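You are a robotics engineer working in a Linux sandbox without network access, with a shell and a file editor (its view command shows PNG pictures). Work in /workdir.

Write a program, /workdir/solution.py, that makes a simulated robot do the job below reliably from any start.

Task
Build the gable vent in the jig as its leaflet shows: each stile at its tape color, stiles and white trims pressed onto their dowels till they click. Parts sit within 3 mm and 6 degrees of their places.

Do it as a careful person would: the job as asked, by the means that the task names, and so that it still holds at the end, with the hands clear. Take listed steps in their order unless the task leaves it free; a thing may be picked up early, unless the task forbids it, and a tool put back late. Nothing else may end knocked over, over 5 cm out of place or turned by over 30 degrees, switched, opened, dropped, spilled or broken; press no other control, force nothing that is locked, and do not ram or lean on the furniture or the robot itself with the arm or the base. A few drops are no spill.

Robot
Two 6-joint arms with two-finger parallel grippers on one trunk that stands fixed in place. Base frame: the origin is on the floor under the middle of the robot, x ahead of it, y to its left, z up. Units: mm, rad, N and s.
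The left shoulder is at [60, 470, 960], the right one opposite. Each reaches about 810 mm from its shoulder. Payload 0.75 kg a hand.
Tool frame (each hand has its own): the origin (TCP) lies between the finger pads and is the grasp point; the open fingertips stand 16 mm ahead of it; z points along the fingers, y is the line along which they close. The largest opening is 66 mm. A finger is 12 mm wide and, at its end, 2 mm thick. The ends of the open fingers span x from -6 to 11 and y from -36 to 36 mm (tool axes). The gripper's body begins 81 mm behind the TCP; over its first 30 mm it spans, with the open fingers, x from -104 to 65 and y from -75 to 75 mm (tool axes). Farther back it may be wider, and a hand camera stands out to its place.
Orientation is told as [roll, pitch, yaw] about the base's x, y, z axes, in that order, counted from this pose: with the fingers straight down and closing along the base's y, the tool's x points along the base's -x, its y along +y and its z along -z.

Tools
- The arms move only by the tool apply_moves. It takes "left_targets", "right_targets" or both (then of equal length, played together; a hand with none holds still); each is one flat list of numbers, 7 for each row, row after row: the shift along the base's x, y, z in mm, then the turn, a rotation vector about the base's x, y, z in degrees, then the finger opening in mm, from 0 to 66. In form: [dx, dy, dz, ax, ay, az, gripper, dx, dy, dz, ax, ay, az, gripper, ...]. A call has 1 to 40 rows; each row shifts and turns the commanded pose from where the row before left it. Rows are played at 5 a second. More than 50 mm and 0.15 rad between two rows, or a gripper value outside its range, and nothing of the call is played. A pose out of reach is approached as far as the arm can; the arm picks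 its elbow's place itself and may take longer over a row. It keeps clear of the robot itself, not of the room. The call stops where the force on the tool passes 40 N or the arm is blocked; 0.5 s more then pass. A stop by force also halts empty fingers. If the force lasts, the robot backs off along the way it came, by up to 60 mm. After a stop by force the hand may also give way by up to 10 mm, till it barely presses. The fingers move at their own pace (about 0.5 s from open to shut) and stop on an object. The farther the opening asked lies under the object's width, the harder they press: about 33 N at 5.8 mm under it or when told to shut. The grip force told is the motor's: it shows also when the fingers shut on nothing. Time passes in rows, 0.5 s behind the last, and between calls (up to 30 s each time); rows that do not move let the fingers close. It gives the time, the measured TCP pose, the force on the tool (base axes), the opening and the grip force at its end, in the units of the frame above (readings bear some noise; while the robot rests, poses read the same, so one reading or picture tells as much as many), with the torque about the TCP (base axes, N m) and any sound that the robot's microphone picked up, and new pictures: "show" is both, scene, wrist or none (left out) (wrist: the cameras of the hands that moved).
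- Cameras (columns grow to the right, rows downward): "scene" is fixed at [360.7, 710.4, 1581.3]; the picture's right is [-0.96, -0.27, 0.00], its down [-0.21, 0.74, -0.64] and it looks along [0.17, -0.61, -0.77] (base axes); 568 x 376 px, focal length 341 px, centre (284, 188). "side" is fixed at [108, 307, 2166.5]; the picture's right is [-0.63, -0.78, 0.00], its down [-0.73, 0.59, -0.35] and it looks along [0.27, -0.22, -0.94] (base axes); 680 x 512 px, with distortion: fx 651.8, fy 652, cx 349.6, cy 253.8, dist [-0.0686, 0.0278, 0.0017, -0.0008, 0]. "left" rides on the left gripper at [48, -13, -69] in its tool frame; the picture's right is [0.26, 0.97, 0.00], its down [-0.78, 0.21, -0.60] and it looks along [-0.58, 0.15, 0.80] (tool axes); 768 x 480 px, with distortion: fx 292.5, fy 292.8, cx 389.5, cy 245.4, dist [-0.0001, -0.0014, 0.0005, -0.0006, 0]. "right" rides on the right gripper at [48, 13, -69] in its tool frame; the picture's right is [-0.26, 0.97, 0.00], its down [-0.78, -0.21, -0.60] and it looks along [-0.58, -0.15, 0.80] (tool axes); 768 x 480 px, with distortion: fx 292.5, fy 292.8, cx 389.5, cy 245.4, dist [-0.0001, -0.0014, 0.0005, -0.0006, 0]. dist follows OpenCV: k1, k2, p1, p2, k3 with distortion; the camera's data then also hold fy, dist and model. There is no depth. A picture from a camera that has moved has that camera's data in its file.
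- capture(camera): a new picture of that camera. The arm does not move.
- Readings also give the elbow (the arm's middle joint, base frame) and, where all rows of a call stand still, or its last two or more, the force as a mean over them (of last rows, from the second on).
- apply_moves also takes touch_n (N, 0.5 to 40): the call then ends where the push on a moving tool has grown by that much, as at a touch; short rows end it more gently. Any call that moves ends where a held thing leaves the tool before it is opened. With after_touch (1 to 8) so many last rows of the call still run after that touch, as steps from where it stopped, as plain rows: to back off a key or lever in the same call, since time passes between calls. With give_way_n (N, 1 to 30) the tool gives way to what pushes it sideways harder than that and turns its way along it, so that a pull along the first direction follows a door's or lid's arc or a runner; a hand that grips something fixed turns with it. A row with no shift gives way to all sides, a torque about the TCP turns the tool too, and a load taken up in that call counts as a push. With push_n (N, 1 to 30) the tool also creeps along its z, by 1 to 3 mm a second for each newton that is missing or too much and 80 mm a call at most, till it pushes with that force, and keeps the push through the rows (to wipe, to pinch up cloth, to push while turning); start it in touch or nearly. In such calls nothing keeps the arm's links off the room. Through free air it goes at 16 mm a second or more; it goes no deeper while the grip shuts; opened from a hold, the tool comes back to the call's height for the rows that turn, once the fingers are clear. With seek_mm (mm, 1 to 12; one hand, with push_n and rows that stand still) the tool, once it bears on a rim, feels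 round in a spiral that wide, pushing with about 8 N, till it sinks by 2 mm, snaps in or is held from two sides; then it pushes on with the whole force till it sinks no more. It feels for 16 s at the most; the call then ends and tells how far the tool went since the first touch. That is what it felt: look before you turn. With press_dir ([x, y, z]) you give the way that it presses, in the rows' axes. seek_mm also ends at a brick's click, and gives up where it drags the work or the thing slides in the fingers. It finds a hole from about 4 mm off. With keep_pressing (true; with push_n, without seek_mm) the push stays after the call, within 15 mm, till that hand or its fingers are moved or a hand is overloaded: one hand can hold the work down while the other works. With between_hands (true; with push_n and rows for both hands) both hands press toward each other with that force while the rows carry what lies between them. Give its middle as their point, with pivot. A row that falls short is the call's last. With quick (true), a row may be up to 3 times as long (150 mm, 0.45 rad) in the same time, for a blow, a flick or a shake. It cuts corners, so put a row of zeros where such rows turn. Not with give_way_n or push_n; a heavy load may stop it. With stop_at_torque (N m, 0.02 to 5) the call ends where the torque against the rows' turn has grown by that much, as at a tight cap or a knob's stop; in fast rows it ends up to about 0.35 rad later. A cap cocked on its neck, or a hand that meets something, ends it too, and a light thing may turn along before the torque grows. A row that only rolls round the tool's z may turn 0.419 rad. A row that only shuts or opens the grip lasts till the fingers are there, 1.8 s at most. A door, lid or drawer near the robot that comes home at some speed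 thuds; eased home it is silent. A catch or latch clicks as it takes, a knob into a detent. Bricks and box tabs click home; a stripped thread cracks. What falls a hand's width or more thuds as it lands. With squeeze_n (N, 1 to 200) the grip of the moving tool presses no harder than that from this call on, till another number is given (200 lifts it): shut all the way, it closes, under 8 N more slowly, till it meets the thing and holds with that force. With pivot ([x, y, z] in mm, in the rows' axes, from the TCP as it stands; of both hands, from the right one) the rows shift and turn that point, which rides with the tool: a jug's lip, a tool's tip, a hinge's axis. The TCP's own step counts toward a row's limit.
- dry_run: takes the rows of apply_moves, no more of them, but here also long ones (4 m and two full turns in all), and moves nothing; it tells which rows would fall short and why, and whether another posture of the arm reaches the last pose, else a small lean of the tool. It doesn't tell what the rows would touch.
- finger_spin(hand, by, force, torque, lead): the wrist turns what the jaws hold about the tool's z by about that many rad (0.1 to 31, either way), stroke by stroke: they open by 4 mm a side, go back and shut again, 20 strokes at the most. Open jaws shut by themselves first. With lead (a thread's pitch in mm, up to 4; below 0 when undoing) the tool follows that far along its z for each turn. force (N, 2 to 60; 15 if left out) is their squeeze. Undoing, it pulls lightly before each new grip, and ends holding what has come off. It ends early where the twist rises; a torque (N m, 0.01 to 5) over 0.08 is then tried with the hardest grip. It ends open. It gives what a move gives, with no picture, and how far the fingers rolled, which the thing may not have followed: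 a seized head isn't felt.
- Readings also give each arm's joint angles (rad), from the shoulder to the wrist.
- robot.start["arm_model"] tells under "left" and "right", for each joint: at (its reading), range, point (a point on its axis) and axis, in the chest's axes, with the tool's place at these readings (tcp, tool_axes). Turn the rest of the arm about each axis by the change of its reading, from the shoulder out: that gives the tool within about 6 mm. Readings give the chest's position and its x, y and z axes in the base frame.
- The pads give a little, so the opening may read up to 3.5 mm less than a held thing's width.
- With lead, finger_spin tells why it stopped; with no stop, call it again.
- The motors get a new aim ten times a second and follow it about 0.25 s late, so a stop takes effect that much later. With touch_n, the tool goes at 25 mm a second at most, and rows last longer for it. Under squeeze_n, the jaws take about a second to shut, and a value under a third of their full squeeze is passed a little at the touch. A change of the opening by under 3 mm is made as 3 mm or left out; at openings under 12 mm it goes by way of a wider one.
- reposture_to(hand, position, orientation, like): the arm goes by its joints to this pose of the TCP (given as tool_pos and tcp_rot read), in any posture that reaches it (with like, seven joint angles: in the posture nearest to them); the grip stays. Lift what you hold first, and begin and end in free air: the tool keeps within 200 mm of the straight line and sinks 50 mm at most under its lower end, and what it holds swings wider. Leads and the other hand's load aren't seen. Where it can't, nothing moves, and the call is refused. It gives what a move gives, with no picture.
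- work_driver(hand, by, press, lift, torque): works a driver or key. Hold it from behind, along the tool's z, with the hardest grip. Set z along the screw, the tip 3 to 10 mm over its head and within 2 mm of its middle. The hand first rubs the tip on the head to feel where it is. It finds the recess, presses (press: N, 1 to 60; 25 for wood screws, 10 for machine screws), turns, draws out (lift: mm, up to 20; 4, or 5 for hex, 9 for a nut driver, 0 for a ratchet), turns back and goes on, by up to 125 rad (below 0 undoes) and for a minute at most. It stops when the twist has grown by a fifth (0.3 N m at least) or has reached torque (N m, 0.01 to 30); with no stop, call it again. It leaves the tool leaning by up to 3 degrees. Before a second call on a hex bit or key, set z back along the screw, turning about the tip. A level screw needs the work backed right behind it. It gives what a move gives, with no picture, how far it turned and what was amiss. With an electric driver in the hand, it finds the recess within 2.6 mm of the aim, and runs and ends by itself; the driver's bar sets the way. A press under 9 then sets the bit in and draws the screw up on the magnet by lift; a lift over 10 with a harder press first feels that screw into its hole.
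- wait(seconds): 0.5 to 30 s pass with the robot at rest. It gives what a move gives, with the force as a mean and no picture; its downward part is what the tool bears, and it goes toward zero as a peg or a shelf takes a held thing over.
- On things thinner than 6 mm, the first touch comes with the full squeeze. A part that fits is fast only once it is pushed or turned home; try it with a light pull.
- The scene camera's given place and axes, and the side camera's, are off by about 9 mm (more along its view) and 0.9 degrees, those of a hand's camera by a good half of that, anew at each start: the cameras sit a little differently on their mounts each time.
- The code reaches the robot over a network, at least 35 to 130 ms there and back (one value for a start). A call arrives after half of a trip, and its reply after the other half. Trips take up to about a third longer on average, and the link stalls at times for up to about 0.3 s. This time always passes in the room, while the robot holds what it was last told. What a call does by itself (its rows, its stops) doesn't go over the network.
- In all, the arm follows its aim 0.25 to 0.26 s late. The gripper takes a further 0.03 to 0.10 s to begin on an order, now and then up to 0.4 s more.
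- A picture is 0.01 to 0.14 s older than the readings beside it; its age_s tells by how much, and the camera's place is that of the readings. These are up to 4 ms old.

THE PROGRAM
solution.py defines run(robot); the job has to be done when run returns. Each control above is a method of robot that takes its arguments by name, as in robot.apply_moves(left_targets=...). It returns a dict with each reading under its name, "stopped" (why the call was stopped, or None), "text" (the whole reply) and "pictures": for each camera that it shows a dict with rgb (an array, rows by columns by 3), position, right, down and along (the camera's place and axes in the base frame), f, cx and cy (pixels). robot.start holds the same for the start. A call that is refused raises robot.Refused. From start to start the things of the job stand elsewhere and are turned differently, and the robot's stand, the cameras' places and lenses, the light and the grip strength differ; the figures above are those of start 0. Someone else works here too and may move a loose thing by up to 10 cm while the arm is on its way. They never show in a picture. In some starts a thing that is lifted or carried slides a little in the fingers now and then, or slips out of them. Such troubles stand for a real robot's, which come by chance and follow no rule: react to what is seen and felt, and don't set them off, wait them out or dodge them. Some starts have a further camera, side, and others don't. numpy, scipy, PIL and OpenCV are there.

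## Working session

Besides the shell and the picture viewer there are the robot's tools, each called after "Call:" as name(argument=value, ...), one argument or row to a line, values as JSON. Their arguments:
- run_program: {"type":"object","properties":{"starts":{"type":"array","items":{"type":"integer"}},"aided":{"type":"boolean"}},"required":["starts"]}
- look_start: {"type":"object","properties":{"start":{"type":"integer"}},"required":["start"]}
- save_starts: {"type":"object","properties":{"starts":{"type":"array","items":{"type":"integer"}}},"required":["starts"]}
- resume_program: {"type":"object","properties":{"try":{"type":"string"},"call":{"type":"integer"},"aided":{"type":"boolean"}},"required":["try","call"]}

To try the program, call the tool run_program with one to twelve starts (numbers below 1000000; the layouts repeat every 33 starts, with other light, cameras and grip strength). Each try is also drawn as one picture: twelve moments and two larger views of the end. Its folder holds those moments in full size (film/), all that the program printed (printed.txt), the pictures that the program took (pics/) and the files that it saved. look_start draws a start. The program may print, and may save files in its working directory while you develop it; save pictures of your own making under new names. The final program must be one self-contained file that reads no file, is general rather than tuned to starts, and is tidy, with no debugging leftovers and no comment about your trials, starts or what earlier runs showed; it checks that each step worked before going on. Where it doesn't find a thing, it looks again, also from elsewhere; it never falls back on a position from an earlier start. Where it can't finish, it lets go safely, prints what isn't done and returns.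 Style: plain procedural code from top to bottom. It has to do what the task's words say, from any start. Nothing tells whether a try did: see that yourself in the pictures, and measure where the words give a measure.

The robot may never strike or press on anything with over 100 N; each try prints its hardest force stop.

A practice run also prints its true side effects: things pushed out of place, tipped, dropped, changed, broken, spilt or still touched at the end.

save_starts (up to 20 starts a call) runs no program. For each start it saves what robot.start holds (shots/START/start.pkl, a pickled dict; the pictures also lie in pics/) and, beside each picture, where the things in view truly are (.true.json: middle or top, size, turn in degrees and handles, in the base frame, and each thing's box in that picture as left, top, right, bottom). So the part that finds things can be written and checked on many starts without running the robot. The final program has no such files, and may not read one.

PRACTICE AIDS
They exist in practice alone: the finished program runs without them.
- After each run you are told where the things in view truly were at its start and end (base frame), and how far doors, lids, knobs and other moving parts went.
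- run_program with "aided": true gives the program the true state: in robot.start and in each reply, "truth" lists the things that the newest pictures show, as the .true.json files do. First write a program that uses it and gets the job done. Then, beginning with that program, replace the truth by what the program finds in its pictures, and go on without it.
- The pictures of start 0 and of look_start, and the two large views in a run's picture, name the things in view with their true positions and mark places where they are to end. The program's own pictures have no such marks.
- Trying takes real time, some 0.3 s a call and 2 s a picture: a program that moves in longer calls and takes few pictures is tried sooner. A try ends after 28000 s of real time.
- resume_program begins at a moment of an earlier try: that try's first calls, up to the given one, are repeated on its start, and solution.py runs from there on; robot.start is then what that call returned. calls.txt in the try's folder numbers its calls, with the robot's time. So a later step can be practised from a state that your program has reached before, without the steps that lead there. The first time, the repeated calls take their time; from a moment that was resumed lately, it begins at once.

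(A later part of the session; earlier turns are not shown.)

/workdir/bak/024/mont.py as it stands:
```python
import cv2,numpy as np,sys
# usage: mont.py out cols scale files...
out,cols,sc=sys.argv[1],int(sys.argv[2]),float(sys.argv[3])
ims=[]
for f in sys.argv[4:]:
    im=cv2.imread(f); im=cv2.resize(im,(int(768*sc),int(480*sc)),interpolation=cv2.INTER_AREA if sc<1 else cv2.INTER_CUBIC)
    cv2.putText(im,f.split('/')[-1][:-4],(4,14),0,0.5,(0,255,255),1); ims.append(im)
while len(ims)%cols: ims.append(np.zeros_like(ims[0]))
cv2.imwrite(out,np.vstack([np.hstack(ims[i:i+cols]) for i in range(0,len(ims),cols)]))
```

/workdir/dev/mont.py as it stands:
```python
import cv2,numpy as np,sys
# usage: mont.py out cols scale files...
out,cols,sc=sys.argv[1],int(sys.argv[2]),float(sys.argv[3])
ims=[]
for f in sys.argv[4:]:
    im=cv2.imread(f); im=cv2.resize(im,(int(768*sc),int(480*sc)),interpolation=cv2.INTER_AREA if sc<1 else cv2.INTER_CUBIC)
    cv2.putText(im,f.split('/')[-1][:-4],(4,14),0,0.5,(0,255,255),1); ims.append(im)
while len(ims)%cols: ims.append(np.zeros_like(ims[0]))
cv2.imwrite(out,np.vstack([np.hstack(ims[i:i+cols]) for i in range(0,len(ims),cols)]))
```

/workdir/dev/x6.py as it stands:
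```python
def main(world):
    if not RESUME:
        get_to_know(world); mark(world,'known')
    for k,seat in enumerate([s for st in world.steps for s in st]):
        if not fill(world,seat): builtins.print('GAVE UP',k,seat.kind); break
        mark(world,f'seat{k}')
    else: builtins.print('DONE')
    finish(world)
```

Call:
run_program(
  starts=[6,20],
  aided=true,
)

```text
start 6: the program ran to its end; ended at 415 s after 207 calls; force stops 0; side effects: none; picture: runs/027_start6/film.png
truly, at the start (base frame, mm): end board middle [584.0, -222.0, 773.0], turned -94.0 degrees; end board middle [618.0, -224.0, 773.0], turned -94.0 degrees; cedar slat middle [414.0, -210.0, 770.0], turned -94.0 degrees; cedar slat middle [448.0, -212.0, 770.0], turned -94.0 degrees; cedar slat middle [482.0, -214.0, 770.0], turned -94.0 degrees; cedar slat middle [516.0, -217.0, 770.0], turned -94.0 degrees; cedar slat middle [550.0, -219.0, 770.0], turned -94.0 degrees; blue taped stile middle [484.0, 305.0, 767.0], turned 0.0 degrees; green taped stile middle [480.0, 344.0, 767.0], turned 0.0 degrees; long trim middle [533.0, 407.0, 749.0], turned 5.0 degrees; long trim middle [650.0, 523.0, 749.0], turned 16.0 degrees; short trim middle [355.0, -414.0, 749.0], turned 66.0 degrees; short trim middle [567.0, -419.0, 749.0], turned 36.0 degrees; slat rack middle [516.0, -217.0, 750.0], turned -94.0 degrees; screen frame middle [480.0, 80.0, 753.0], turned -90.0 degrees
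truly, at the end (base frame, mm): end board middle [500.0, -10.0, 776.0], turned 11.0 degrees; end board middle [619.0, -224.0, 773.0], turned -94.0 degrees; cedar slat middle [470.0, -413.0, 761.0], turned -157.0 degrees; cedar slat middle [449.0, -212.0, 770.0], turned -94.0 degrees; cedar slat middle [483.0, -214.0, 770.0], turned -94.0 degrees; cedar slat middle [517.0, -217.0, 770.0], turned -94.0 degrees; cedar slat middle [551.0, -219.0, 770.0], turned -94.0 degrees; blue taped stile middle [452.0, 450.0, 766.0], turned -117.0 degrees; green taped stile middle [485.0, 101.0, 779.0], turned 17.0 degrees; long trim middle [533.0, 408.0, 749.0], turned 5.0 degrees; long trim middle [439.0, 504.0, 776.0], turned -2.0 degrees; short trim middle [434.0, -431.0, 749.0], turned 66.0 degrees; short trim middle [567.0, -419.0, 749.0], turned 36.0 degrees; slat rack middle [517.0, -217.0, 750.0], turned -94.0 degrees
DONE

start 20: the program ran to its end; ended at 751 s after 364 calls; force stops 0; side effects: none; picture: runs/027_start20/film.png
truly, at the start (base frame, mm): end board middle [583.0, -249.0, 773.0], turned -77.0 degrees; end board middle [616.0, -241.0, 773.0], turned -77.0 degrees; cedar slat middle [417.0, -287.0, 770.0], turned -77.0 degrees; cedar slat middle [450.0, -279.0, 770.0], turned -77.0 degrees; cedar slat middle [483.0, -272.0, 770.0], turned -77.0 degrees; cedar slat middle [516.0, -264.0, 770.0], turned -77.0 degrees; cedar slat middle [549.0, -256.0, 770.0], turned -77.0 degrees; blue taped stile middle [485.0, 233.0, 767.0], turned 4.0 degrees; green taped stile middle [507.0, 291.0, 767.0], turned 1.0 degrees; long trim middle [509.0, 390.0, 749.0], turned 5.0 degrees; long trim middle [518.0, 491.0, 749.0], turned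 -167.0 degrees; short trim middle [426.0, -463.0, 749.0], turned 50.0 degrees; short trim middle [718.0, -453.0, 749.0], turned 13.0 degrees; slat rack middle [516.0, -264.0, 750.0], turned -77.0 degrees; screen frame middle [480.0, 30.0, 753.0], turned -90.0 degrees
truly, at the end (base frame, mm): end board middle [478.0, -89.0, 779.0], turned 0.0 degrees; end board middle [529.0, -155.0, 751.0], turned 177.0 degrees; cedar slat middle [501.0, 59.0, 749.0], turned -97.0 degrees; cedar slat middle [518.0, -259.0, 799.0], turned 175.0 degrees; cedar slat middle [482.0, -273.0, 770.0], turned -77.0 degrees; cedar slat middle [514.0, -265.0, 770.0], turned -77.0 degrees; cedar slat middle [550.0, -258.0, 770.0], turned -77.0 degrees; blue taped stile middle [400.0, 30.0, 779.0], turned -90.0 degrees; green taped stile middle [558.0, 30.0, 779.0], turned -90.0 degrees; long trim middle [398.0, 235.0, 756.0], turned 159.0 degrees; long trim middle [509.0, -8.0, 809.0], turned -166.0 degrees; short trim middle [493.0, -42.0, 781.0], turned 163.0 degrees; short trim middle [718.0, -453.0, 749.0], turned 13.0 degrees; slat rack middle [515.0, -264.0, 750.0], turned -77.0 degrees
DONE
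```

```bash
cd /workdir; for s in 6 20; do echo "=== $s"; grep "^DROP\|again\|  pose\|drop failed\|Error\|holes" runs/027_start$s/log.txt | cut -c1-60,61-170 | sed -e 's/\[(\[.*//' ; ls runs/027_start$s/s*.pkl | xargs -n1 basename | tr '\n' ' '; done; python dev/mont.py tmp/m.jpg 2 0.7 runs/027_start6/film/11*.png runs/027_start20/film/11*.png
```

```text
=== 6
DROP green stile 76 [485.86 105.2  863.19] 
   again green stile True [488.05  98.1  772.73] 16.89469422815772
      pose [0.96 0.29 0.  ] [-0. -0.  1.] 750.0 795.0
DROP blue stile 109 [542.   445.52 862.25] 
   again blue stile True [461.28 444.71 766.4 ] -117.29529708177327
      pose [-0.46 -0.88  0.11] [-0.89  0.44 -0.15] 738.0 795.0
      holes -0.011337519 0.1
drop failed short trim the fingers did not close on the short trim
DROP end board 130 [493.04 -18.74 878.4 ] 
   again end board True [503.56 -13.1  770.01] -169.74022059245664
      pose [-0.98 -0.18 -0.06] [-0.05 -0.01  1.  ] 744.0 796.0
DROP slat 152 [ 472.58 -388.23  829.59] 
   again slat True [ 472.2  -415.83  757.75] 22.363565782667607
      pose [ 0.91  0.37 -0.17] [-0.35  0.92  0.17] 737.0 778.0
      holes -0.012697697 0.1
DROP long trim 164 [456.13 408.83 879.8 ] 
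   again long trim True [443.7  501.11 776.41] 178.13543012215234
      pose [-0.98  0.03 -0.17] [ 0.17 -0.17 -0.97] 740.0 812.0
s077.pkl s110.pkl s131.pkl s153.pkl s165.pkl === 20
  >> 89 the left tool went since the first touch: [-3.9, 1.6, -11.0] | stopped in row 2 (left hand): it sank and bears again, or is held from two sides; the commanded pos
DROP slat 109 [488.37  60.19 871.2 ] 
   again slat True [504.55  55.47 746.84] 83.26312729800925
      pose [0.12 0.99 0.01] [-0.95  0.12 -0.29] 735.0 759.0
DROP slat 120 [ 519.75 -280.42  872.67] 
   again slat True [ 521.44 -261.08  798.38] 174.8577280135298
      pose [-1.    0.09 -0.01] [-0.09 -1.    0.04] 793.0 804.0
      holes -0.010653019 0.1
DROP long trim 130 [462.65 294.07 840.08] 
   again long trim True [402.63 231.21 755.15] -20.979506793882557
      pose [ 0.93 -0.36  0.04] [ 0.   -0.09 -1.  ] 739.0 771.0
      holes -0.017788649 0.1
DROP short trim 142 [493.31 -46.54 881.19] 
   again short trim True [496.28 -44.72 780.08] 162.90269360346952
      pose [-0.85  0.26 -0.45] [ 0.44 -0.12 -0.89] 744.0 816.0
DROP end board 155 [ 476.36 -168.04  859.31] 
   again end board True [ 529.84 -162.27  751.18] 177.13309988846044
      pose [-1.    0.05  0.  ] [0.05 0.99 0.15] 742.0 760.0
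      holes -0.008659363 0.1
DROP long trim 176 [477.93  53.16 902.86] 
   again long trim True [512.33 -12.14 809.4 ] 13.988209481096478
      pose [ 0.97  0.24 -0.06] [-0.06 -0.03 -1.  ] 791.0 828.0
s110.pkl s121.pkl s131.pkl s143.pkl s156.pkl s177.pkl 
```

View /workdir/tmp/m.jpg

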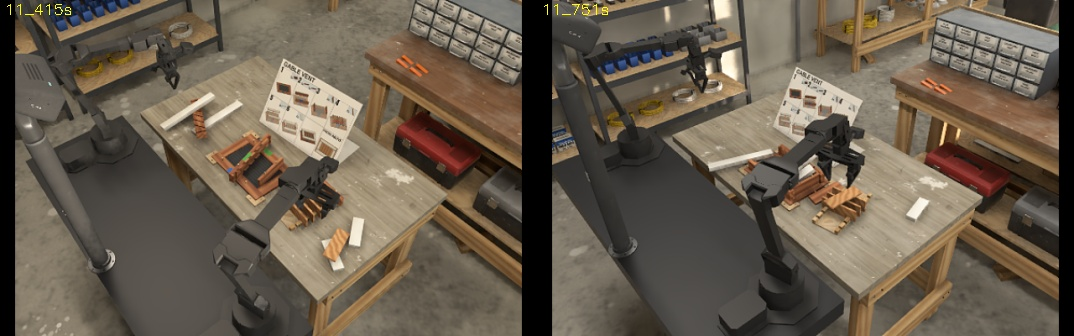

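```bash
cd /workdir; wc -l dev/p*.py dev/x6.py dev/xlib.py; cat dev/mk.sh dev/rs.sh dev/sm.sh dev/lg.sh
```

```text
    66 dev/p1_geom.py
   163 dev/p2_shapes.py
   226 dev/p3_vision.py
   139 dev/p4_arm.py
   330 dev/p5_move.py
   204 dev/p6_look.py
   449 dev/p7_find.py
   258 dev/p8_plan.py
   573 dev/p9_handle.py
     8 dev/x6.py
    81 dev/xlib.py
  2497 total
#!/bin/bash
# usage: mk.sh files...  -> solution.py from the parts plus the given development files
cd /workdir; cat dev/p[0-9]_*.py "$@" > solution.py; python3 -c "import ast;ast.parse(open('solution.py').read())"
#!/bin/bash
# usage: rs.sh NNN_startS/mark main.py   (mark "-" = no resume)
cd /workdir; dev/mk.sh dev/xlib.py $2
if [ "$1" != "-" ]; then sed -i "s#^RESUME=None#RESUME='$1'#" solution.py; grep "MARK $(basename $1) " runs/$(dirname $1)/log.txt; fi
#!/bin/bash
# summary of runs NNN
for d in /workdir/runs/$1_*; do echo "== $(basename $d): $(grep -c 'MARK seat' $d/log.txt) seated; $(cat $d/printed.txt | tail -1 | cut -c1-80)"; grep -B1 "^SETBACK" $d/log.txt | grep -v "^--" | cut -c1-${2:-150} | awk '/^SETBACK/{print "   ",prev,"@",$2,$3;next}{prev=$0}'; grep -A12 Traceback $d/log.txt | tail -4 | cut -c1-200; done
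#!/bin/bash
grep -v " fit \| search \| spot \| sight \| rack \[" /workdir/runs/$1*/log.txt | cut -c1-${3:-230} | tail -${2:-60}
```

```bash
cd /workdir; cat dev/p9_handle.py
```

```text
# ---------------------------------------------------------------- taking, passing and setting down

def holder(world, part):
    return next((arm for arm in world.arms if arm.held is part), None)


def grasp_in_hand(world, arm):
    """The planned grasp that is nearest to how the part sits in the hand."""
    return int(np.argmin(grasp_distances(grasps_of(world, arm.held.kind), inv(arm.hold))))


def firmly_held(arm):
    """Whether enough of the pads' length is still on the part."""
    line = carry(inv(arm.hold), np.arange(FINGER_TIP - 0.5, -14, -1)[:, None] * EZ)
    shape = arm.held.shape
    return arm.width < 7 or ((line > shape.lo) & (line < shape.hi)).all(1).sum() > (7 if "trim" in arm.held.kind else 13)


def best_opening(world, arm, part, tool, width, widest=12):
    """The opening that leaves the fingers most room between the part and its neighbours."""
    gaps = np.arange(3.0, widest + 1)
    openings = np.minimum(width + 2 * gaps, WIDE_OPEN)
    others = boxes_of(standing(world, [part]))
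    room = [box_clearance(placed_balls(tool, finger_balls(opening)), others) for opening in openings]
    return openings[np.argmax(np.minimum(gaps, np.array(room) + 1.5) + 0.01 * gaps)]


def close_on(world, arm, part, grasp, width):
    set_grip(world, arm, 0)
    print("      closed", arm.side, round(arm.opening, 1), "of", width, "squeeze", arm.squeeze)  #dev
    if not width - 4 < arm.opening < width + 2.5:
        set_grip(world, arm, width + 16)
        raise Setback("the fingers did not close on the %s" % part.kind)
    arm.held, arm.hold, arm.width, arm.unseen = part, inv(grasp), width, 0
    part.T = tool_at(arm) @ arm.hold


def let_go(world, arm, up=0.0):
    """Opens the hand and draws it back."""
    part, arm.held = arm.held, None
    set_grip(world, arm, best_opening(world, arm, part, tool_at(arm), arm.width, 8))
    glide(world, arm, shift(0, 0, up) @ tool_at(arm) @ shift(0, 0, -BACK_OFF), pace=8)


def see_resting(world, part, views):
    """Checks that a part still rests where it was thought to, and measures it there."""
    start = part.T
    if part.rack is not None:
        load = [part] + [p for p in world.parts if p.rack is part.rack and p is not part]
        starts = [(b, b.T) for b in load + [part.rack]]
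        seen = fit_rack(world, part.rack, load, views, COARSE)[0] > 0.55
    else:
        starts = [(part, start)]
        prior = dict(sigma=(6, 6, 2, 1.5, 1.5, 3), axes=start[:3, :3].T)
        seen = fit_from(world, part, [start], views, prior) > 0.5
    print("      resting", part.kind, err6(part.T, start), seen)  #dev
    if not seen:
        for body, T in starts:
            body.T = T
        part.astray = True
        raise Setback("the %s is no longer where it was" % part.kind)


def pick_up(world, plan):
    arm, part, grasps = plan.arm, plan.part, grasps_of(world, plan.part.kind)
    grasp, width = grasps.T[plan.grasp], grasps.width[plan.grasp]

    def tool():
        return shift(middle_of(part)) @ spin(EZ, plan.skew) @ shift(-middle_of(part)) @ part.T @ grasp

    arm.grip = WIDE_OPEN
    make_room(world, arm, [tool()])
    side_view = go_and_look(world, arm, part, distances=(150, 280))
    see_resting(world, part, [side_view])
    travel(world, arm, shift(0, 0, 42) @ tool() @ shift(0, 0, -15))
    views = [take_view(world, arm), side_view]
    see_resting(world, part, views)
    if is_upside_down(views, part):
        part.T = part.T @ shift(0, 0, part.shape.hi[2]) @ spin(EX, 180)
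        raise Setback("the %s lies with its holes the other way" % part.kind)
    arm.grip = WIDE_OPEN if abs(plan.skew) > 1 else best_opening(world, arm, part, tool(), width)
    hover(world, arm, shift(0, 0, 33) @ tool() @ shift(0, 0, -5), 1.5)
    part.astray = True
    glide(world, arm, tool(), pace=6)
    if settle(world, arm, tool(), 1.3, 3) > 4:
        raise Setback("the hand does not get round the %s" % part.kind)
    close_on(world, arm, part, grasp, width)
    part.rack, part.astray = None, False
    glide(world, arm, shift(42 * EZ if part.way_out is None else part.way_out) @ tool_at(arm), pace=5)
    part.way_out = None


def passing_pose(world, giver, taker, grasp, width, opening):
    """A pose of the held part at which the other hand can take it with this grasp, or None."""
    part, passes = giver.held, grasps_of(world, giver.held.kind).passes
    poses, best = passes.poses, None
    for spread in (1.0, 0.5, 0.0):
        given, taken = poses @ inv(giver.hold), poses @ grasp
        q1, cost1 = reach_cost(giver, given, given @ shift(0, 0, -BACK_OFF))
        q2, cost2 = reach_cost(taker, taken, taken @ shift(0, 0, -BACK_OFF - 20))
        lever = poses[:, :2, 3] - given[:, :2, 3]
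        cost = cost1 + cost2 + (poses[:, 2, 3] - 880) / 150 + np.linalg.norm(lever, axis=1) / 100
        if may_swivel(part.kind, min(width, giver.width)):
            cost[~as_seated(world, poses)] = np.inf
        good = []
        for k in np.argsort(cost)[:min(25, np.isfinite(cost).sum())]:
            balls1, balls2 = own_balls(giver, q1[k]), arm_balls(taker, q2[k], hand_balls(opening))
            links = min(ball_clearance(balls1[-6:], balls2), ball_clearance(balls2[-6:], balls1))
            if min(room_clearance(world, np.vstack([balls1, balls2])) - 15, links) > 15 and poses[k, 0, 3] > world.frame.T[0, 3] - 110:
                good.append(poses[k])
        if not good:
            return best
        best = good[0]
        poses = np.array([best] + [nudged(T, spread * world.dice.normal(0, (25, 25, 25, 0.25, 0.25, 0.25)), T[:3, 3])
                                   for T in good[:4] for _ in range(80)])
    return best


def pass_over(world, giver, index):
    part, taker, grasps = giver.held, other_arm(world, giver), grasps_of(world, giver.held.kind)
    grasp, width = grasps.T[index], grasps.width[index]
    opening = min(width + 22, WIDE_OPEN)
    place = passing_pose(world, giver, taker, grasp, width, opening)
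    if place is None:
        raise Setback("no room to pass the %s over" % part.kind)
    travel(world, giver, place @ inv(giver.hold))
    taker.grip = WIDE_OPEN
    own_view = take_view(world, giver)
    side_view = go_and_look(world, taker, part, [own_view], distances=(140, 260))
    see_held(world, giver, [side_view, own_view])
    taker.grip = max(opening, 45)
    travel(world, taker, part.T @ grasp @ shift(0, 0, -BACK_OFF - 20))
    see_held(world, giver, [take_view(world, taker), side_view, take_view(world, giver)])
    target = part.T @ grasp
    if ball_clearance(placed_balls(target, hand_balls(opening)), placed_balls(tool_at(giver), hand_balls(giver.opening))) < 3:
        raise Setback("the hands would meet")
    taker.grip = opening
    hover(world, taker, target @ shift(0, 0, -34), 2.0)
    glide(world, taker, target, pace=7)
    settle(world, taker, target, 1.2, 4)
    close_on(world, taker, part, grasp, width)
    let_go(world, giver)
    glide(world, giver, tool_at(giver) @ shift(0, 0, -20))


def set_down(world, arm, place):
    part = arm.held
    travel(world, arm, shift(0, 0, 35) @ place @ inv(arm.hold))
    own_view = take_view(world, arm)
    see_held(world, arm, [own_view, go_and_look(world, other_arm(world, arm), part, [own_view], distances=(150, 450))])
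    hover(world, arm, shift(0, 0, 8) @ place @ inv(arm.hold), 1.5)
    glide(world, arm, shift(0, 0, -1.5) @ place @ inv(arm.hold), pace=3, learn=0)
    part.T, arm.hold = place, inv(tool_at(arm)) @ place
    let_go(world, arm, 20)


def lay_down(world, arm):
    """Lowers the held part onto a free spot of the table, however it sits in the hand, and lets go."""
    part = arm.held
    rests = [on_table(part.kind, spin(EX, roll)) for roll in (0, 90, 180, 270)]
    tools = free_places(world, part, rests, 3000) @ inv(arm.hold)
    q, cost = reach_cost(arm, tools, shift(0, 0, 70) @ tools, tools @ shift(0, 0, -BACK_OFF))
    rows = np.flatnonzero(np.isfinite(cost))
    room = hand_room(world, arm, q[rows], np.full(len(rows), min(arm.width + 12, WIDE_OPEN)), [part])
    if not (room > 0).any():
        raise Setback("no place to lay the %s down" % part.kind)
    tool = tools[rows[np.argmin(np.where(room > 0, cost[rows] - np.minimum(room, 10), np.inf))]]
    travel(world, arm, shift(0, 0, 70) @ tool)
    send(world, arm, [shift(0, 0, -down) @ arm.aim for down in range(4, 73, 4)], touch_n=12)
    part.astray = True
    let_go(world, arm, 20)


def fingertip_poses(world, way, count):
    """Tool poses, leaning this way and that, that put the shut fingertips on the origin from against `way`."""
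    z = unit(way + world.dice.normal(0, 0.6, (count, 3)))
    x = unit(np.cross(world.dice.normal(size=(count, 3)), z))
    tools = np.tile(np.eye(4), (count, 1, 1))
    tools[:, :3, :3] = np.stack([x, np.cross(z, x), z], -1)
    tools[:, :3, 3] = -FINGER_TIP * z - way * (5 * np.abs(x @ way))[:, None]
    return tools[z @ way > 0.45]


def shoves(part):
    """Pushes on the sides of a lying part: where each begins, and the part's moves along the way."""
    middle, along = middle_of(part), unit(part.T[:3, 0] * (1, 1, 0))
    across, corners = np.cross(EZ, along), corners_of(part)
    half, thick = np.ptp(corners @ along) / 2, np.ptp(corners @ across) / 2
    foot, options = np.r_[middle[:2], corners[:, 2].min() + 3.5], []
    for side in (-1, 1):
        for far in (20, 35, 50, 70):
            steps = np.r_[-14, np.linspace(0, far, 6)]
            for way, reach in ((along, half), (across, thick)):
                options.append(Bag(at=foot - side * (reach + 3) * way, far=far, moves=[shift(side * s * way) for s in steps]))
            for x in (-0.75 * half, 0.75 * half):
                arm_length = x + half * half / (3 * x)
                pivot = middle + (x - arm_length) * along
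                options.append(Bag(at=foot + x * along - side * (thick + 3) * across, far=far, moves=[
                    shift(pivot) @ spin(EZ, np.degrees(side * s / arm_length)) @ shift(-pivot) for s in steps]))
    return options


def shove(world, parts, ways):
    """Pushes one of the parts, which no hand can grasp as it lies, to where one can."""
    best = Bag(cost=np.inf)
    for part in (p for p in parts if p.rack is None):
        options, others = shoves(part), boxes_of(standing(world, [part]))
        ends = [option.moves[-1] @ part.T for option in options]
        gains = np.min([(resting_costs(world, arm, part, ends) + ways.cost[a]).min(1) for a, arm in enumerate(world.arms)], 0)
        for option, gain in zip(options, gains + [option.far / 20 for option in options]):
            balls = placed_balls(np.array(option.moves[1:]) @ part.T, part_balls(part.shape))
            room = box_clearance(balls, others)
            if gain >= best.cost or room.min() < min(room[0], 4) - 1 or balls[..., 0].min() < world.frame.T[0, 3] - 125:
                continue
            tips = fingertip_poses(world, -EZ, 600)
            tools = np.array([shift(carry(move, option.at)) @ tips for move in option.moves])
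            for arm in world.arms:
                q, cost = reach_cost(arm, tools[0], tools[-1], shift(0, 0, 40) @ tools[0], shift(0, 0, 40) @ tools[-1])
                rows = np.flatnonzero(gain + cost < best.cost)
                rows = rows[hand_room(world, arm, q[rows], np.zeros(len(rows)), []) > 2]
                rows = rows[hand_room(world, arm, joints_for(arm, tools[-1, rows]), np.zeros(len(rows)), [part]) > 2]
                if len(rows):
                    k = rows[np.argmin(cost[rows] + 3 * tips[rows, 2, 2])]
                    best = Bag(cost=gain + cost[k], arm=arm, part=part, tools=tools[:, k], end=option.moves[-1] @ part.T)
    if not np.isfinite(best.cost):
        raise Setback("no way found to take up a %s" % parts[0].kind)
    print("  shove", best.arm.side, best.cost, middle_of(best.part), heading(best.part.T), "->", best.end[:3, 3], heading(best.end))  #dev
    arm, best.arm.grip = best.arm, 0
    travel(world, arm, shift(0, 0, 40) @ best.tools[0])
    hover(world, arm, best.tools[0], 2.0)
    best.part.astray = True
    glide(world, arm, *best.tools[1:], pace=4)
    best.part.T = best.end
    glide(world, arm, best.tools[-2], shift(0, 0, 40) @ best.tools[-2], pace=6)
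    find_again(world, best.part)


# ---------------------------------------------------------------- putting parts in

def offsets_from(place, part):
    """How far the two ends of a part are from where they belong, in the seat's axes."""
    ends = np.array([(-0.7, 0, 0), (0.7, 0, 0)]) * part.shape.hi
    return carry(inv(place) @ part.T, ends) - ends


def tipping_in(place, part, rim, end):
    """Poses that lead one end of a board into its slot, push it to the slot's back and then lower the other end."""
    half = part.shape.hi[0]
    middle = SLOT_BACK - half
    steps = ((3, 3, 6), (3, -8, 6), (-2.5, -8, 6), (-2.5, -9, 0), (middle, -10, 0), (middle, -20, 0))
    return np.array([place @ shift(end * (SLOT_BACK - back), 0, rim + up) @ spin(EY, end * tilt) @ shift(-end * half, 0, 0)
                     for back, up, tilt in steps])


def put_in(world, arm, seat, twin, tilt, release):
    """Guides the held part into its seat and lets go of it there."""
    part, observer, place, rim = arm.held, other_arm(world, arm), tilted(world, seat, tilt), seat.depth
    print("      entry", twin, tilt, release)  #dev
    arm.hold, seat.snaps, seat.tries = arm.hold @ inv(twins(seat.kind)[int(twin)]), world.snaps, seat.tries + 1
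    way_in = np.array([place @ shift(0, 0, rim + up) for up in (2.5, -6)])
    if not seat.clicks:
        way_in = max((tipping_in(place, part, rim, end) for end in (1, -1)),
                     key=lambda poses: leeway(joints_for(arm, poses @ inv(arm.hold))).min())

    def tool(height):
        return place @ shift(0, 0, height) @ inv(arm.hold)

    def above(distance):
        return shift(distance * place[:3, 2]) @ way_in[0] @ inv(arm.hold)

    def look():
        see_held(world, arm, [take_view(world, arm), take_view(world, observer)], built(world))
        print("      seen at", offsets_from(place, part).round(1).ravel())  #dev
        return offsets_from(place, part)

    def entered(offsets):
        depth, aside = rim - offsets[:, 2].max(), np.abs(offsets[:, :2]).max()
        return depth > 2.8 and aside < 5.5 if seat.clicks else depth > 9 and aside < 3

    make_room(world, arm, [above(0), tool(release)])
    travel(world, arm, above(22))
    settle(world, arm, above(22), 2.0, 2)
    arm.claims = list(joints_for(arm, np.array([above(0), tool(release), tool(release) @ shift(0, 0, -BACK_OFF)])))
    observer.grip = WIDE_OPEN
    own_view = take_view(world, arm)
    see_held(world, arm, [own_view, go_and_look(world, observer, part, [own_view], built(world), (185, 320))], built(world))
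    for reach in (2.5, 3.5, 4.5):
        if leeway(joints_for(arm, tool(release))) < -0.04 or (not firmly_held(arm) and seat.tries < 3):
            break
        hover(world, arm, above(4), pace=5)
        look()
        settle(world, arm, above(0), 0.9, 5)
        part.way_out = 32 * place[:3, 2]
        glide(world, arm, *(way_in[1:] @ inv(arm.hold)), pace=2.5, learn=0)
        print("      felt", offsets_from(place, part).round(1).ravel(), arm.force)  #dev
        offsets = look()
        if seat.clicks and not entered(offsets):
            send(world, arm, [arm.aim] * 2, push_n=6, seek_mm=reach, press_dir=(-place[:3, 2]).tolist())
            offsets = look()
        if entered(offsets):
            if not seat.clicks:
                glide(world, arm, tool(max(release, offsets[:, 2].min())), tool(release), pace=4, learn=0)
            elif not tilt and offsets[:, 2].min() > release + 1:
                glide(world, arm, shift((release - offsets[:, 2].mean()) * place[:3, 2]) @ tool_at(arm), pace=3, learn=0)
            seat.part, part.way_out, arm.claims = part, (rim + 10) * place[:3, 2], []
            let_go(world, arm)
            return
        glide(world, arm, shift((rim + 14 - offsets[:, 2].min()) * place[:3, 2]) @ tool_at(arm), pace=4, learn=0)
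        part.way_out = None
    raise Setback("the %s does not go in" % part.kind)


def pushing_pose(world, part, point, way):
    """The cost, arm and tool pose that best put shut fingertips on a point, to push along `way`."""
    tools, best = shift(point) @ fingertip_poses(world, way, 2500), (np.inf, None, None)
    x, z = tools[:, :3, 0], tools[:, :3, 2]
    for arm in world.arms:
        q, cost = reach_cost(arm, tools, shift(-30 * way) @ tools, shift(12 * way) @ tools)
        cost += 6 * (1 - z @ way) + 2 * np.abs(x @ way) + 0.25 * np.abs(q - arm.q).max(1)
        rows = np.flatnonzero(np.isfinite(cost))
        rows = rows[hand_room(world, arm, q[rows], np.zeros(len(rows)), [part]) > 1.5]
        if len(rows) and cost[rows].min() < best[0]:
            best = cost[rows].min(), arm, tools[rows[np.argmin(cost[rows])]]
    return best


def push(world, seat, wished, force):
    """Pushes on the part's top towards its seat, as near the wished place along it as a hand can."""
    part, place = seat.part, world.frame.T @ seat.T
    y, way = {"blue stile": -3, "green stile": 3}.get(part.kind, 0), -place[:3, 2]
    options = []
    for x in wished + np.array([0, -28, 28, -56, 56] if part.shape.hi[0] > 100 else [0, -12, 12]):
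        if abs(x) < part.shape.hi[0] - 15:
            cost, arm, tool = pushing_pose(world, part, carry(part.T, (x, y, part.shape.hi[2])), way)
            options.append(Bag(cost=cost + abs(x - wished) / 25, arm=arm, tool=tool, x=x))
    best = min(options, key=lambda option: option.cost)
    if best.arm is None:
        raise Setback("the %s cannot be reached for pressing" % part.kind)
    arm, tool = best.arm, best.tool
    print("      push at", best.x, "cost", round(best.cost, 1), "lean", round(np.degrees(np.arccos(tool[:3, 2] @ way))))  #dev
    arm.grip, seat.pushes = 0, seat.pushes + 1
    make_room(world, arm, [tool, shift(offsets_from(place, part)[:, 2].max() * way) @ tool])
    travel(world, arm, shift(-26 * way) @ tool)
    hover(world, arm, shift(-5 * way) @ tool)
    for level, rows in ((4, 6), (force, 12), (1, 8)):
        stopped = send(world, arm, [arm.aim] * rows, push_n=level, give_way_n=2, press_dir=way.tolist())
        print("      press", arm.side, level, arm.force, err6(tool_at(arm) @ shift(0, 0, 16), tool @ shift(0, 0, 16)), (carry_tools(tool_at(arm), 16) - carry_tools(tool, 16)).round(1))  #dev
        if stopped:
            break
    glide(world, arm, shift(-30 * way) @ tool, pace=6, learn=0)


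def see_seated(world, seat, arms):
    """Measures a part that was let go in its seat. Gives the offsets of its ends."""
    part, place = seat.part, world.frame.T @ seat.T
    last, part.T, views = part.T, place, []
    for arm in arms:
        arm.grip = WIDE_OPEN
        views.append(go_and_look(world, arm, part, views, built(world, part), (120, 260)))
    starts = [place, last] + [place @ shift(0, 0, h) for h in np.arange(6, seat.depth + 1, 7)]
    if fit_from(world, part, starts, views, dict(sigma=(2, 2, 4, 3, 3, 1.5)), built(world, part), 0.75) < 0.42:
        seat.part, part.T, part.placed, part.astray = None, last, False, True
        raise Setback("the %s is not seen in its seat" % part.kind)
    print("      seated at", offsets_from(place, part).round(1).ravel(), err6(part.T, place)[3:])  #dev
    return offsets_from(place, part)


def drive_home(world, seat):
    """Pushes a part that is in its seat till it is all the way down and, if it is one that clicks, has clicked."""
    part = seat.part
    reach = {"end board": 55, "slat": 45, "short trim": 30}.get(part.kind, 65)
    level = gap(part.T, world.frame.T @ seat.T)[1] < 6
    if seat.clicks and level and world.snaps == seat.snaps and not seat.pushes:
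        push(world, seat, 0, 26)
    for attempt, force in enumerate((30, 30, 30, 30, 0) if seat.clicks else (6, 10, 14, 18, 0)):
        offsets = see_seated(world, seat, world.arms)
        heights = offsets[:, 2]
        if np.abs(offsets[:, :2]).max() > (3.0 if seat.clicks else 6.0) or heights.max() > seat.depth - 1.5:
            break
        if heights.max() < 1.6 and (not seat.clicks or world.snaps > seat.snaps):
            part.T, part.placed = world.frame.T @ seat.T, True
            return
        if force:
            end = np.sign(heights[1] - heights[0]) if np.ptp(heights) > 1.5 else (0, 1, -1)[seat.pushes % 3]
            push(world, seat, end * reach, force)
    seat.part, seat.pushes, part.placed = None, 0, False
    raise Setback("the %s is not home" % part.kind)


# ---------------------------------------------------------------- after a setback

def back_off(world, arm):
    """Takes a hand that is close to something away from it."""
    here = tool_at(arm)
    ways = [shift(0, 0, up) @ here @ shift(0, 0, -back) for up, back in ((0, 50), (25, 35), (50, 0))]
    if arm.held is not None:
        ways = ways if arm.held.way_out is None else [shift(arm.held.way_out) @ here]
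        arm.held.way_out = None
    if clearance(world, arm, arm.q) < 12:
        paths = joints_for(arm, np.array([between(here, T, (0.15, 0.3, 0.6, 1)) for T in ways]))
        room = np.minimum(clearance(world, arm, paths), 15).sum(1) + 100 * np.minimum(leeway(paths).min(1), 0)
        glide(world, arm, ways[np.argmax(room)], pace=5, learn=0)
    arm.unsure = True


def look_round(world, spot):
    """Pictures of a spot on the table from several sides."""
    arm = world.arms[int(spot[1] < world.frame.T[1, 3])]
    side, target = 1 if arm.side == "left" else -1, np.r_[spot[:2], TABLE_Z + 20]
    park(world, other_arm(world, arm))
    arm.grip = WIDE_OPEN
    return [look_from(world, arm, target, target + (x, side * y, 330)) for x, y in ((-20, 10), (-150, -50), (-60, 150), (-40, -130))]


def search_again(world, part, views, area):
    """Moves a part, or its whole rack, to where the views show it. Gives whether they do."""
    if part.rack is not None:
        rest = [p for p in world.parts if p.rack is part.rack]
        if search_rack(world, part.rack, rest + [part], views, area):
            return True
        if len(rest) > 1:
            search_rack(world, part.rack, rest, views, area)
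    dump_search(world, part, views, area)  #dev
    matches = search_part(world, part.kind, views, area, resting_poses(part.kind)) + search_tumbled(world, part.kind, views)
    if matches:
        part.T, part.rack, part.way_out = max(matches, key=lambda m: m[0])[1], None, None
    return bool(matches)


def find_again(world, part):
    """Looks for a part that has gone astray: near where it was, then all over the table."""
    spot = middle_of(part)
    x, y = world.frame.T[:2, 3]
    caution = make_zone((230, 1000, -800, 800, 700, 805), (x - 110, x + 110, y - 160, y + 160, 700, 850))
    world.parts = [p for p in world.parts if p is not part]
    world.fixtures.append(caution)
    try:
        views = look_round(world, spot)
        found = search_again(world, part, views, np.repeat(spot[:2], 2) + (-170, 170, -170, 170))
        for shuffle in (0.0, 1.0):
            if not found:
                views += sum((survey(world, arm, shuffle) for arm in world.arms if arm.held is None), [])
                found = search_again(world, part, views, TABLE_AREA)
        part.astray = not found
        print("   again", part.kind, found, middle_of(part), heading(part.T))  #dev
    finally:
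        world.parts.append(part)
        world.fixtures = [b for b in world.fixtures if b is not caution]


def recover(world, seat):
    """Brings the hands clear, makes the grasp that failed dearer and looks for what has gone astray."""
    grasps = grasps_of(world, seat.kind)
    for arm, index in world.trying:
        grasps.penalty[world.arms.index(arm), grasp_distances(grasps, grasps.T[index]) < 25] += 1.0
    world.trying = []
    for arm in world.arms:
        arm.claims, arm.wary = [], arm.held is not None
    for arm in sorted(world.arms, key=lambda a: a.held is not None):
        back_off(world, arm)
    for arm in world.arms:
        if arm.held is not None and arm.unseen > 2:
            lay_down(world, arm)
    for part in list(world.parts):
        if part.astray and part is not seat.part and holder(world, part) is None:
            find_again(world, part)
    if all(p.placed for p in world.parts if p.kind == seat.kind):
        find_all(world, survey(world, world.arms[0], 1.0) + survey(world, world.arms[1], 1.0))


# ---------------------------------------------------------------- the job

MOST_SETBACKS = 14


def next_move(world, seat):
    """Does the next thing that brings a part towards the seat."""
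    if seat.part is not None:
        return drive_home(world, seat)
    parts = [p for p in world.parts if p.kind == seat.kind and not p.placed and not p.astray]
    arm = next((a for a in world.arms if a.held is not None), None)
    if arm is None and not parts:
        raise Setback("no %s is found" % seat.kind)
    for by_table in (False, True):
        ways = plan_ways(world, arm.held if arm else parts[0], seat, by_table)
        if arm is None:
            plan = plan_pick(world, parts, ways)
        else:
            at = world.arms.index(arm), grasp_in_hand(world, arm)
            direct = ways.direct[at] + 20 * (not firmly_held(arm))
            plan = Bag(cost=min(direct, ways.regrasp[at]), arm=arm, grasp=at[1])
        if plan.cost < 11:
            break
    if arm is None and plan.cost > 45:
        return shove(world, parts, ways)
    if not np.isfinite(plan.cost):
        lay_down(world, arm)
        raise Setback("no way found for the %s as it was held" % seat.kind)
    print("  plan", seat.kind, plan.arm.side, gtxt(grasps_of(world, seat.kind), plan.grasp), round(plan.cost, 1), "pick" if arm is None else "seat" if direct <= ways.regrasp[at] else ways.move[at], world.robot.n)  #dev
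    world.trying = [(plan.arm, plan.grasp)]
    if arm is None:
        pick_up(world, plan)
    elif direct <= ways.regrasp[at]:
        put_in(world, arm, seat, *ways.seating[at[0]].entry[at[1]])
    elif ways.move[at] == "pass":
        world.trying = [(other_arm(world, arm), ways.choice[at])]
        pass_over(world, arm, ways.choice[at])
    else:
        set_down(world, arm, ways.places[ways.choice[at]])


def fill(world, seat):
    """Gets a part into the seat, whatever goes wrong on the way. Gives whether that worked."""
    grasps_of(world, seat.kind).penalty[:] = 0
    troubled, setbacks = False, 0
    for _ in range(60):
        if seat.part is not None and seat.part.placed:
            return True
        try:
            if troubled:
                recover(world, seat)
                troubled = False
            next_move(world, seat)
        except (Setback, world.robot.Refused) as trouble:
            print("%s: %s" % (seat.kind, trouble))
            print("SETBACK", world.robot.n, world.n, truth_now(world, seat.kind))  #dev
            troubled, setbacks = True, setbacks + 1
            if setbacks > MOST_SETBACKS:
                break
    return False


def get_to_know(world):
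    """Finds the frame, measures both arms against it and finds all the parts."""
    left, right = world.arms
    stand = make_zone((-400, 180, -620, 620, 500, 875), *[(-10, 130, y - 70, y + 70, 800, 1010) for y in (-470, 470)])
    world.fixtures = [stand, make_zone((230, 1000, -800, 800, 700, 830), (640, 1000, -450, 450, 700, 1020))]
    park(world, right)
    if not (find_frame(world, left) or find_frame(world, right)):
        raise Setback("the frame was not found")
    x, y = world.frame.T[:2, 3]
    behind = make_zone((x + 170, 1000, y - 400, y + 400, 700, 880), (x + 215, 1000, y - 400, y + 400, 700, 1020))
    over_table = make_zone((230, 1000, -800, 800, 700, 810))
    world.fixtures = [stand, world.frame, behind, over_table]
    views = []
    for count, arm in enumerate(world.arms):
        park(world, other_arm(world, arm))
        views += learn_arm(world, arm, world.arms[:count + 1]) + survey(world, arm)
    for _ in range(3):
        refresh(views)
        if find_all(world, views):
            break
        views += survey(world, left, 1.0) + survey(world, right, 1.0)
    leaflet_seen = any(b.kind == "leaflet" for b in world.fixtures)
    world.fixtures = [b for b in world.fixtures if b is not over_table and not (leaflet_seen and b is behind)]


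def finish(world):
    """Lays down what a hand still holds and draws both arms back."""
    for arm in sorted(world.arms, key=lambda a: a.held is None):
        for action in (back_off, lay_down, lay_down, park):
            try:
                if action is not lay_down or arm.held is not None:
                    action(world, arm)
            except (Setback, world.robot.Refused) as trouble:
                print("%s arm: %s" % (arm.side, trouble))


def make_world(robot):
    return Bag(robot=robot, arms=[make_arm(side, robot.start) for side in ("left", "right")],
               frame=make_body("frame"), fixtures=[], parts=[], grasps={}, trying=[], snaps=0, dice=np.random.default_rng(0))
```

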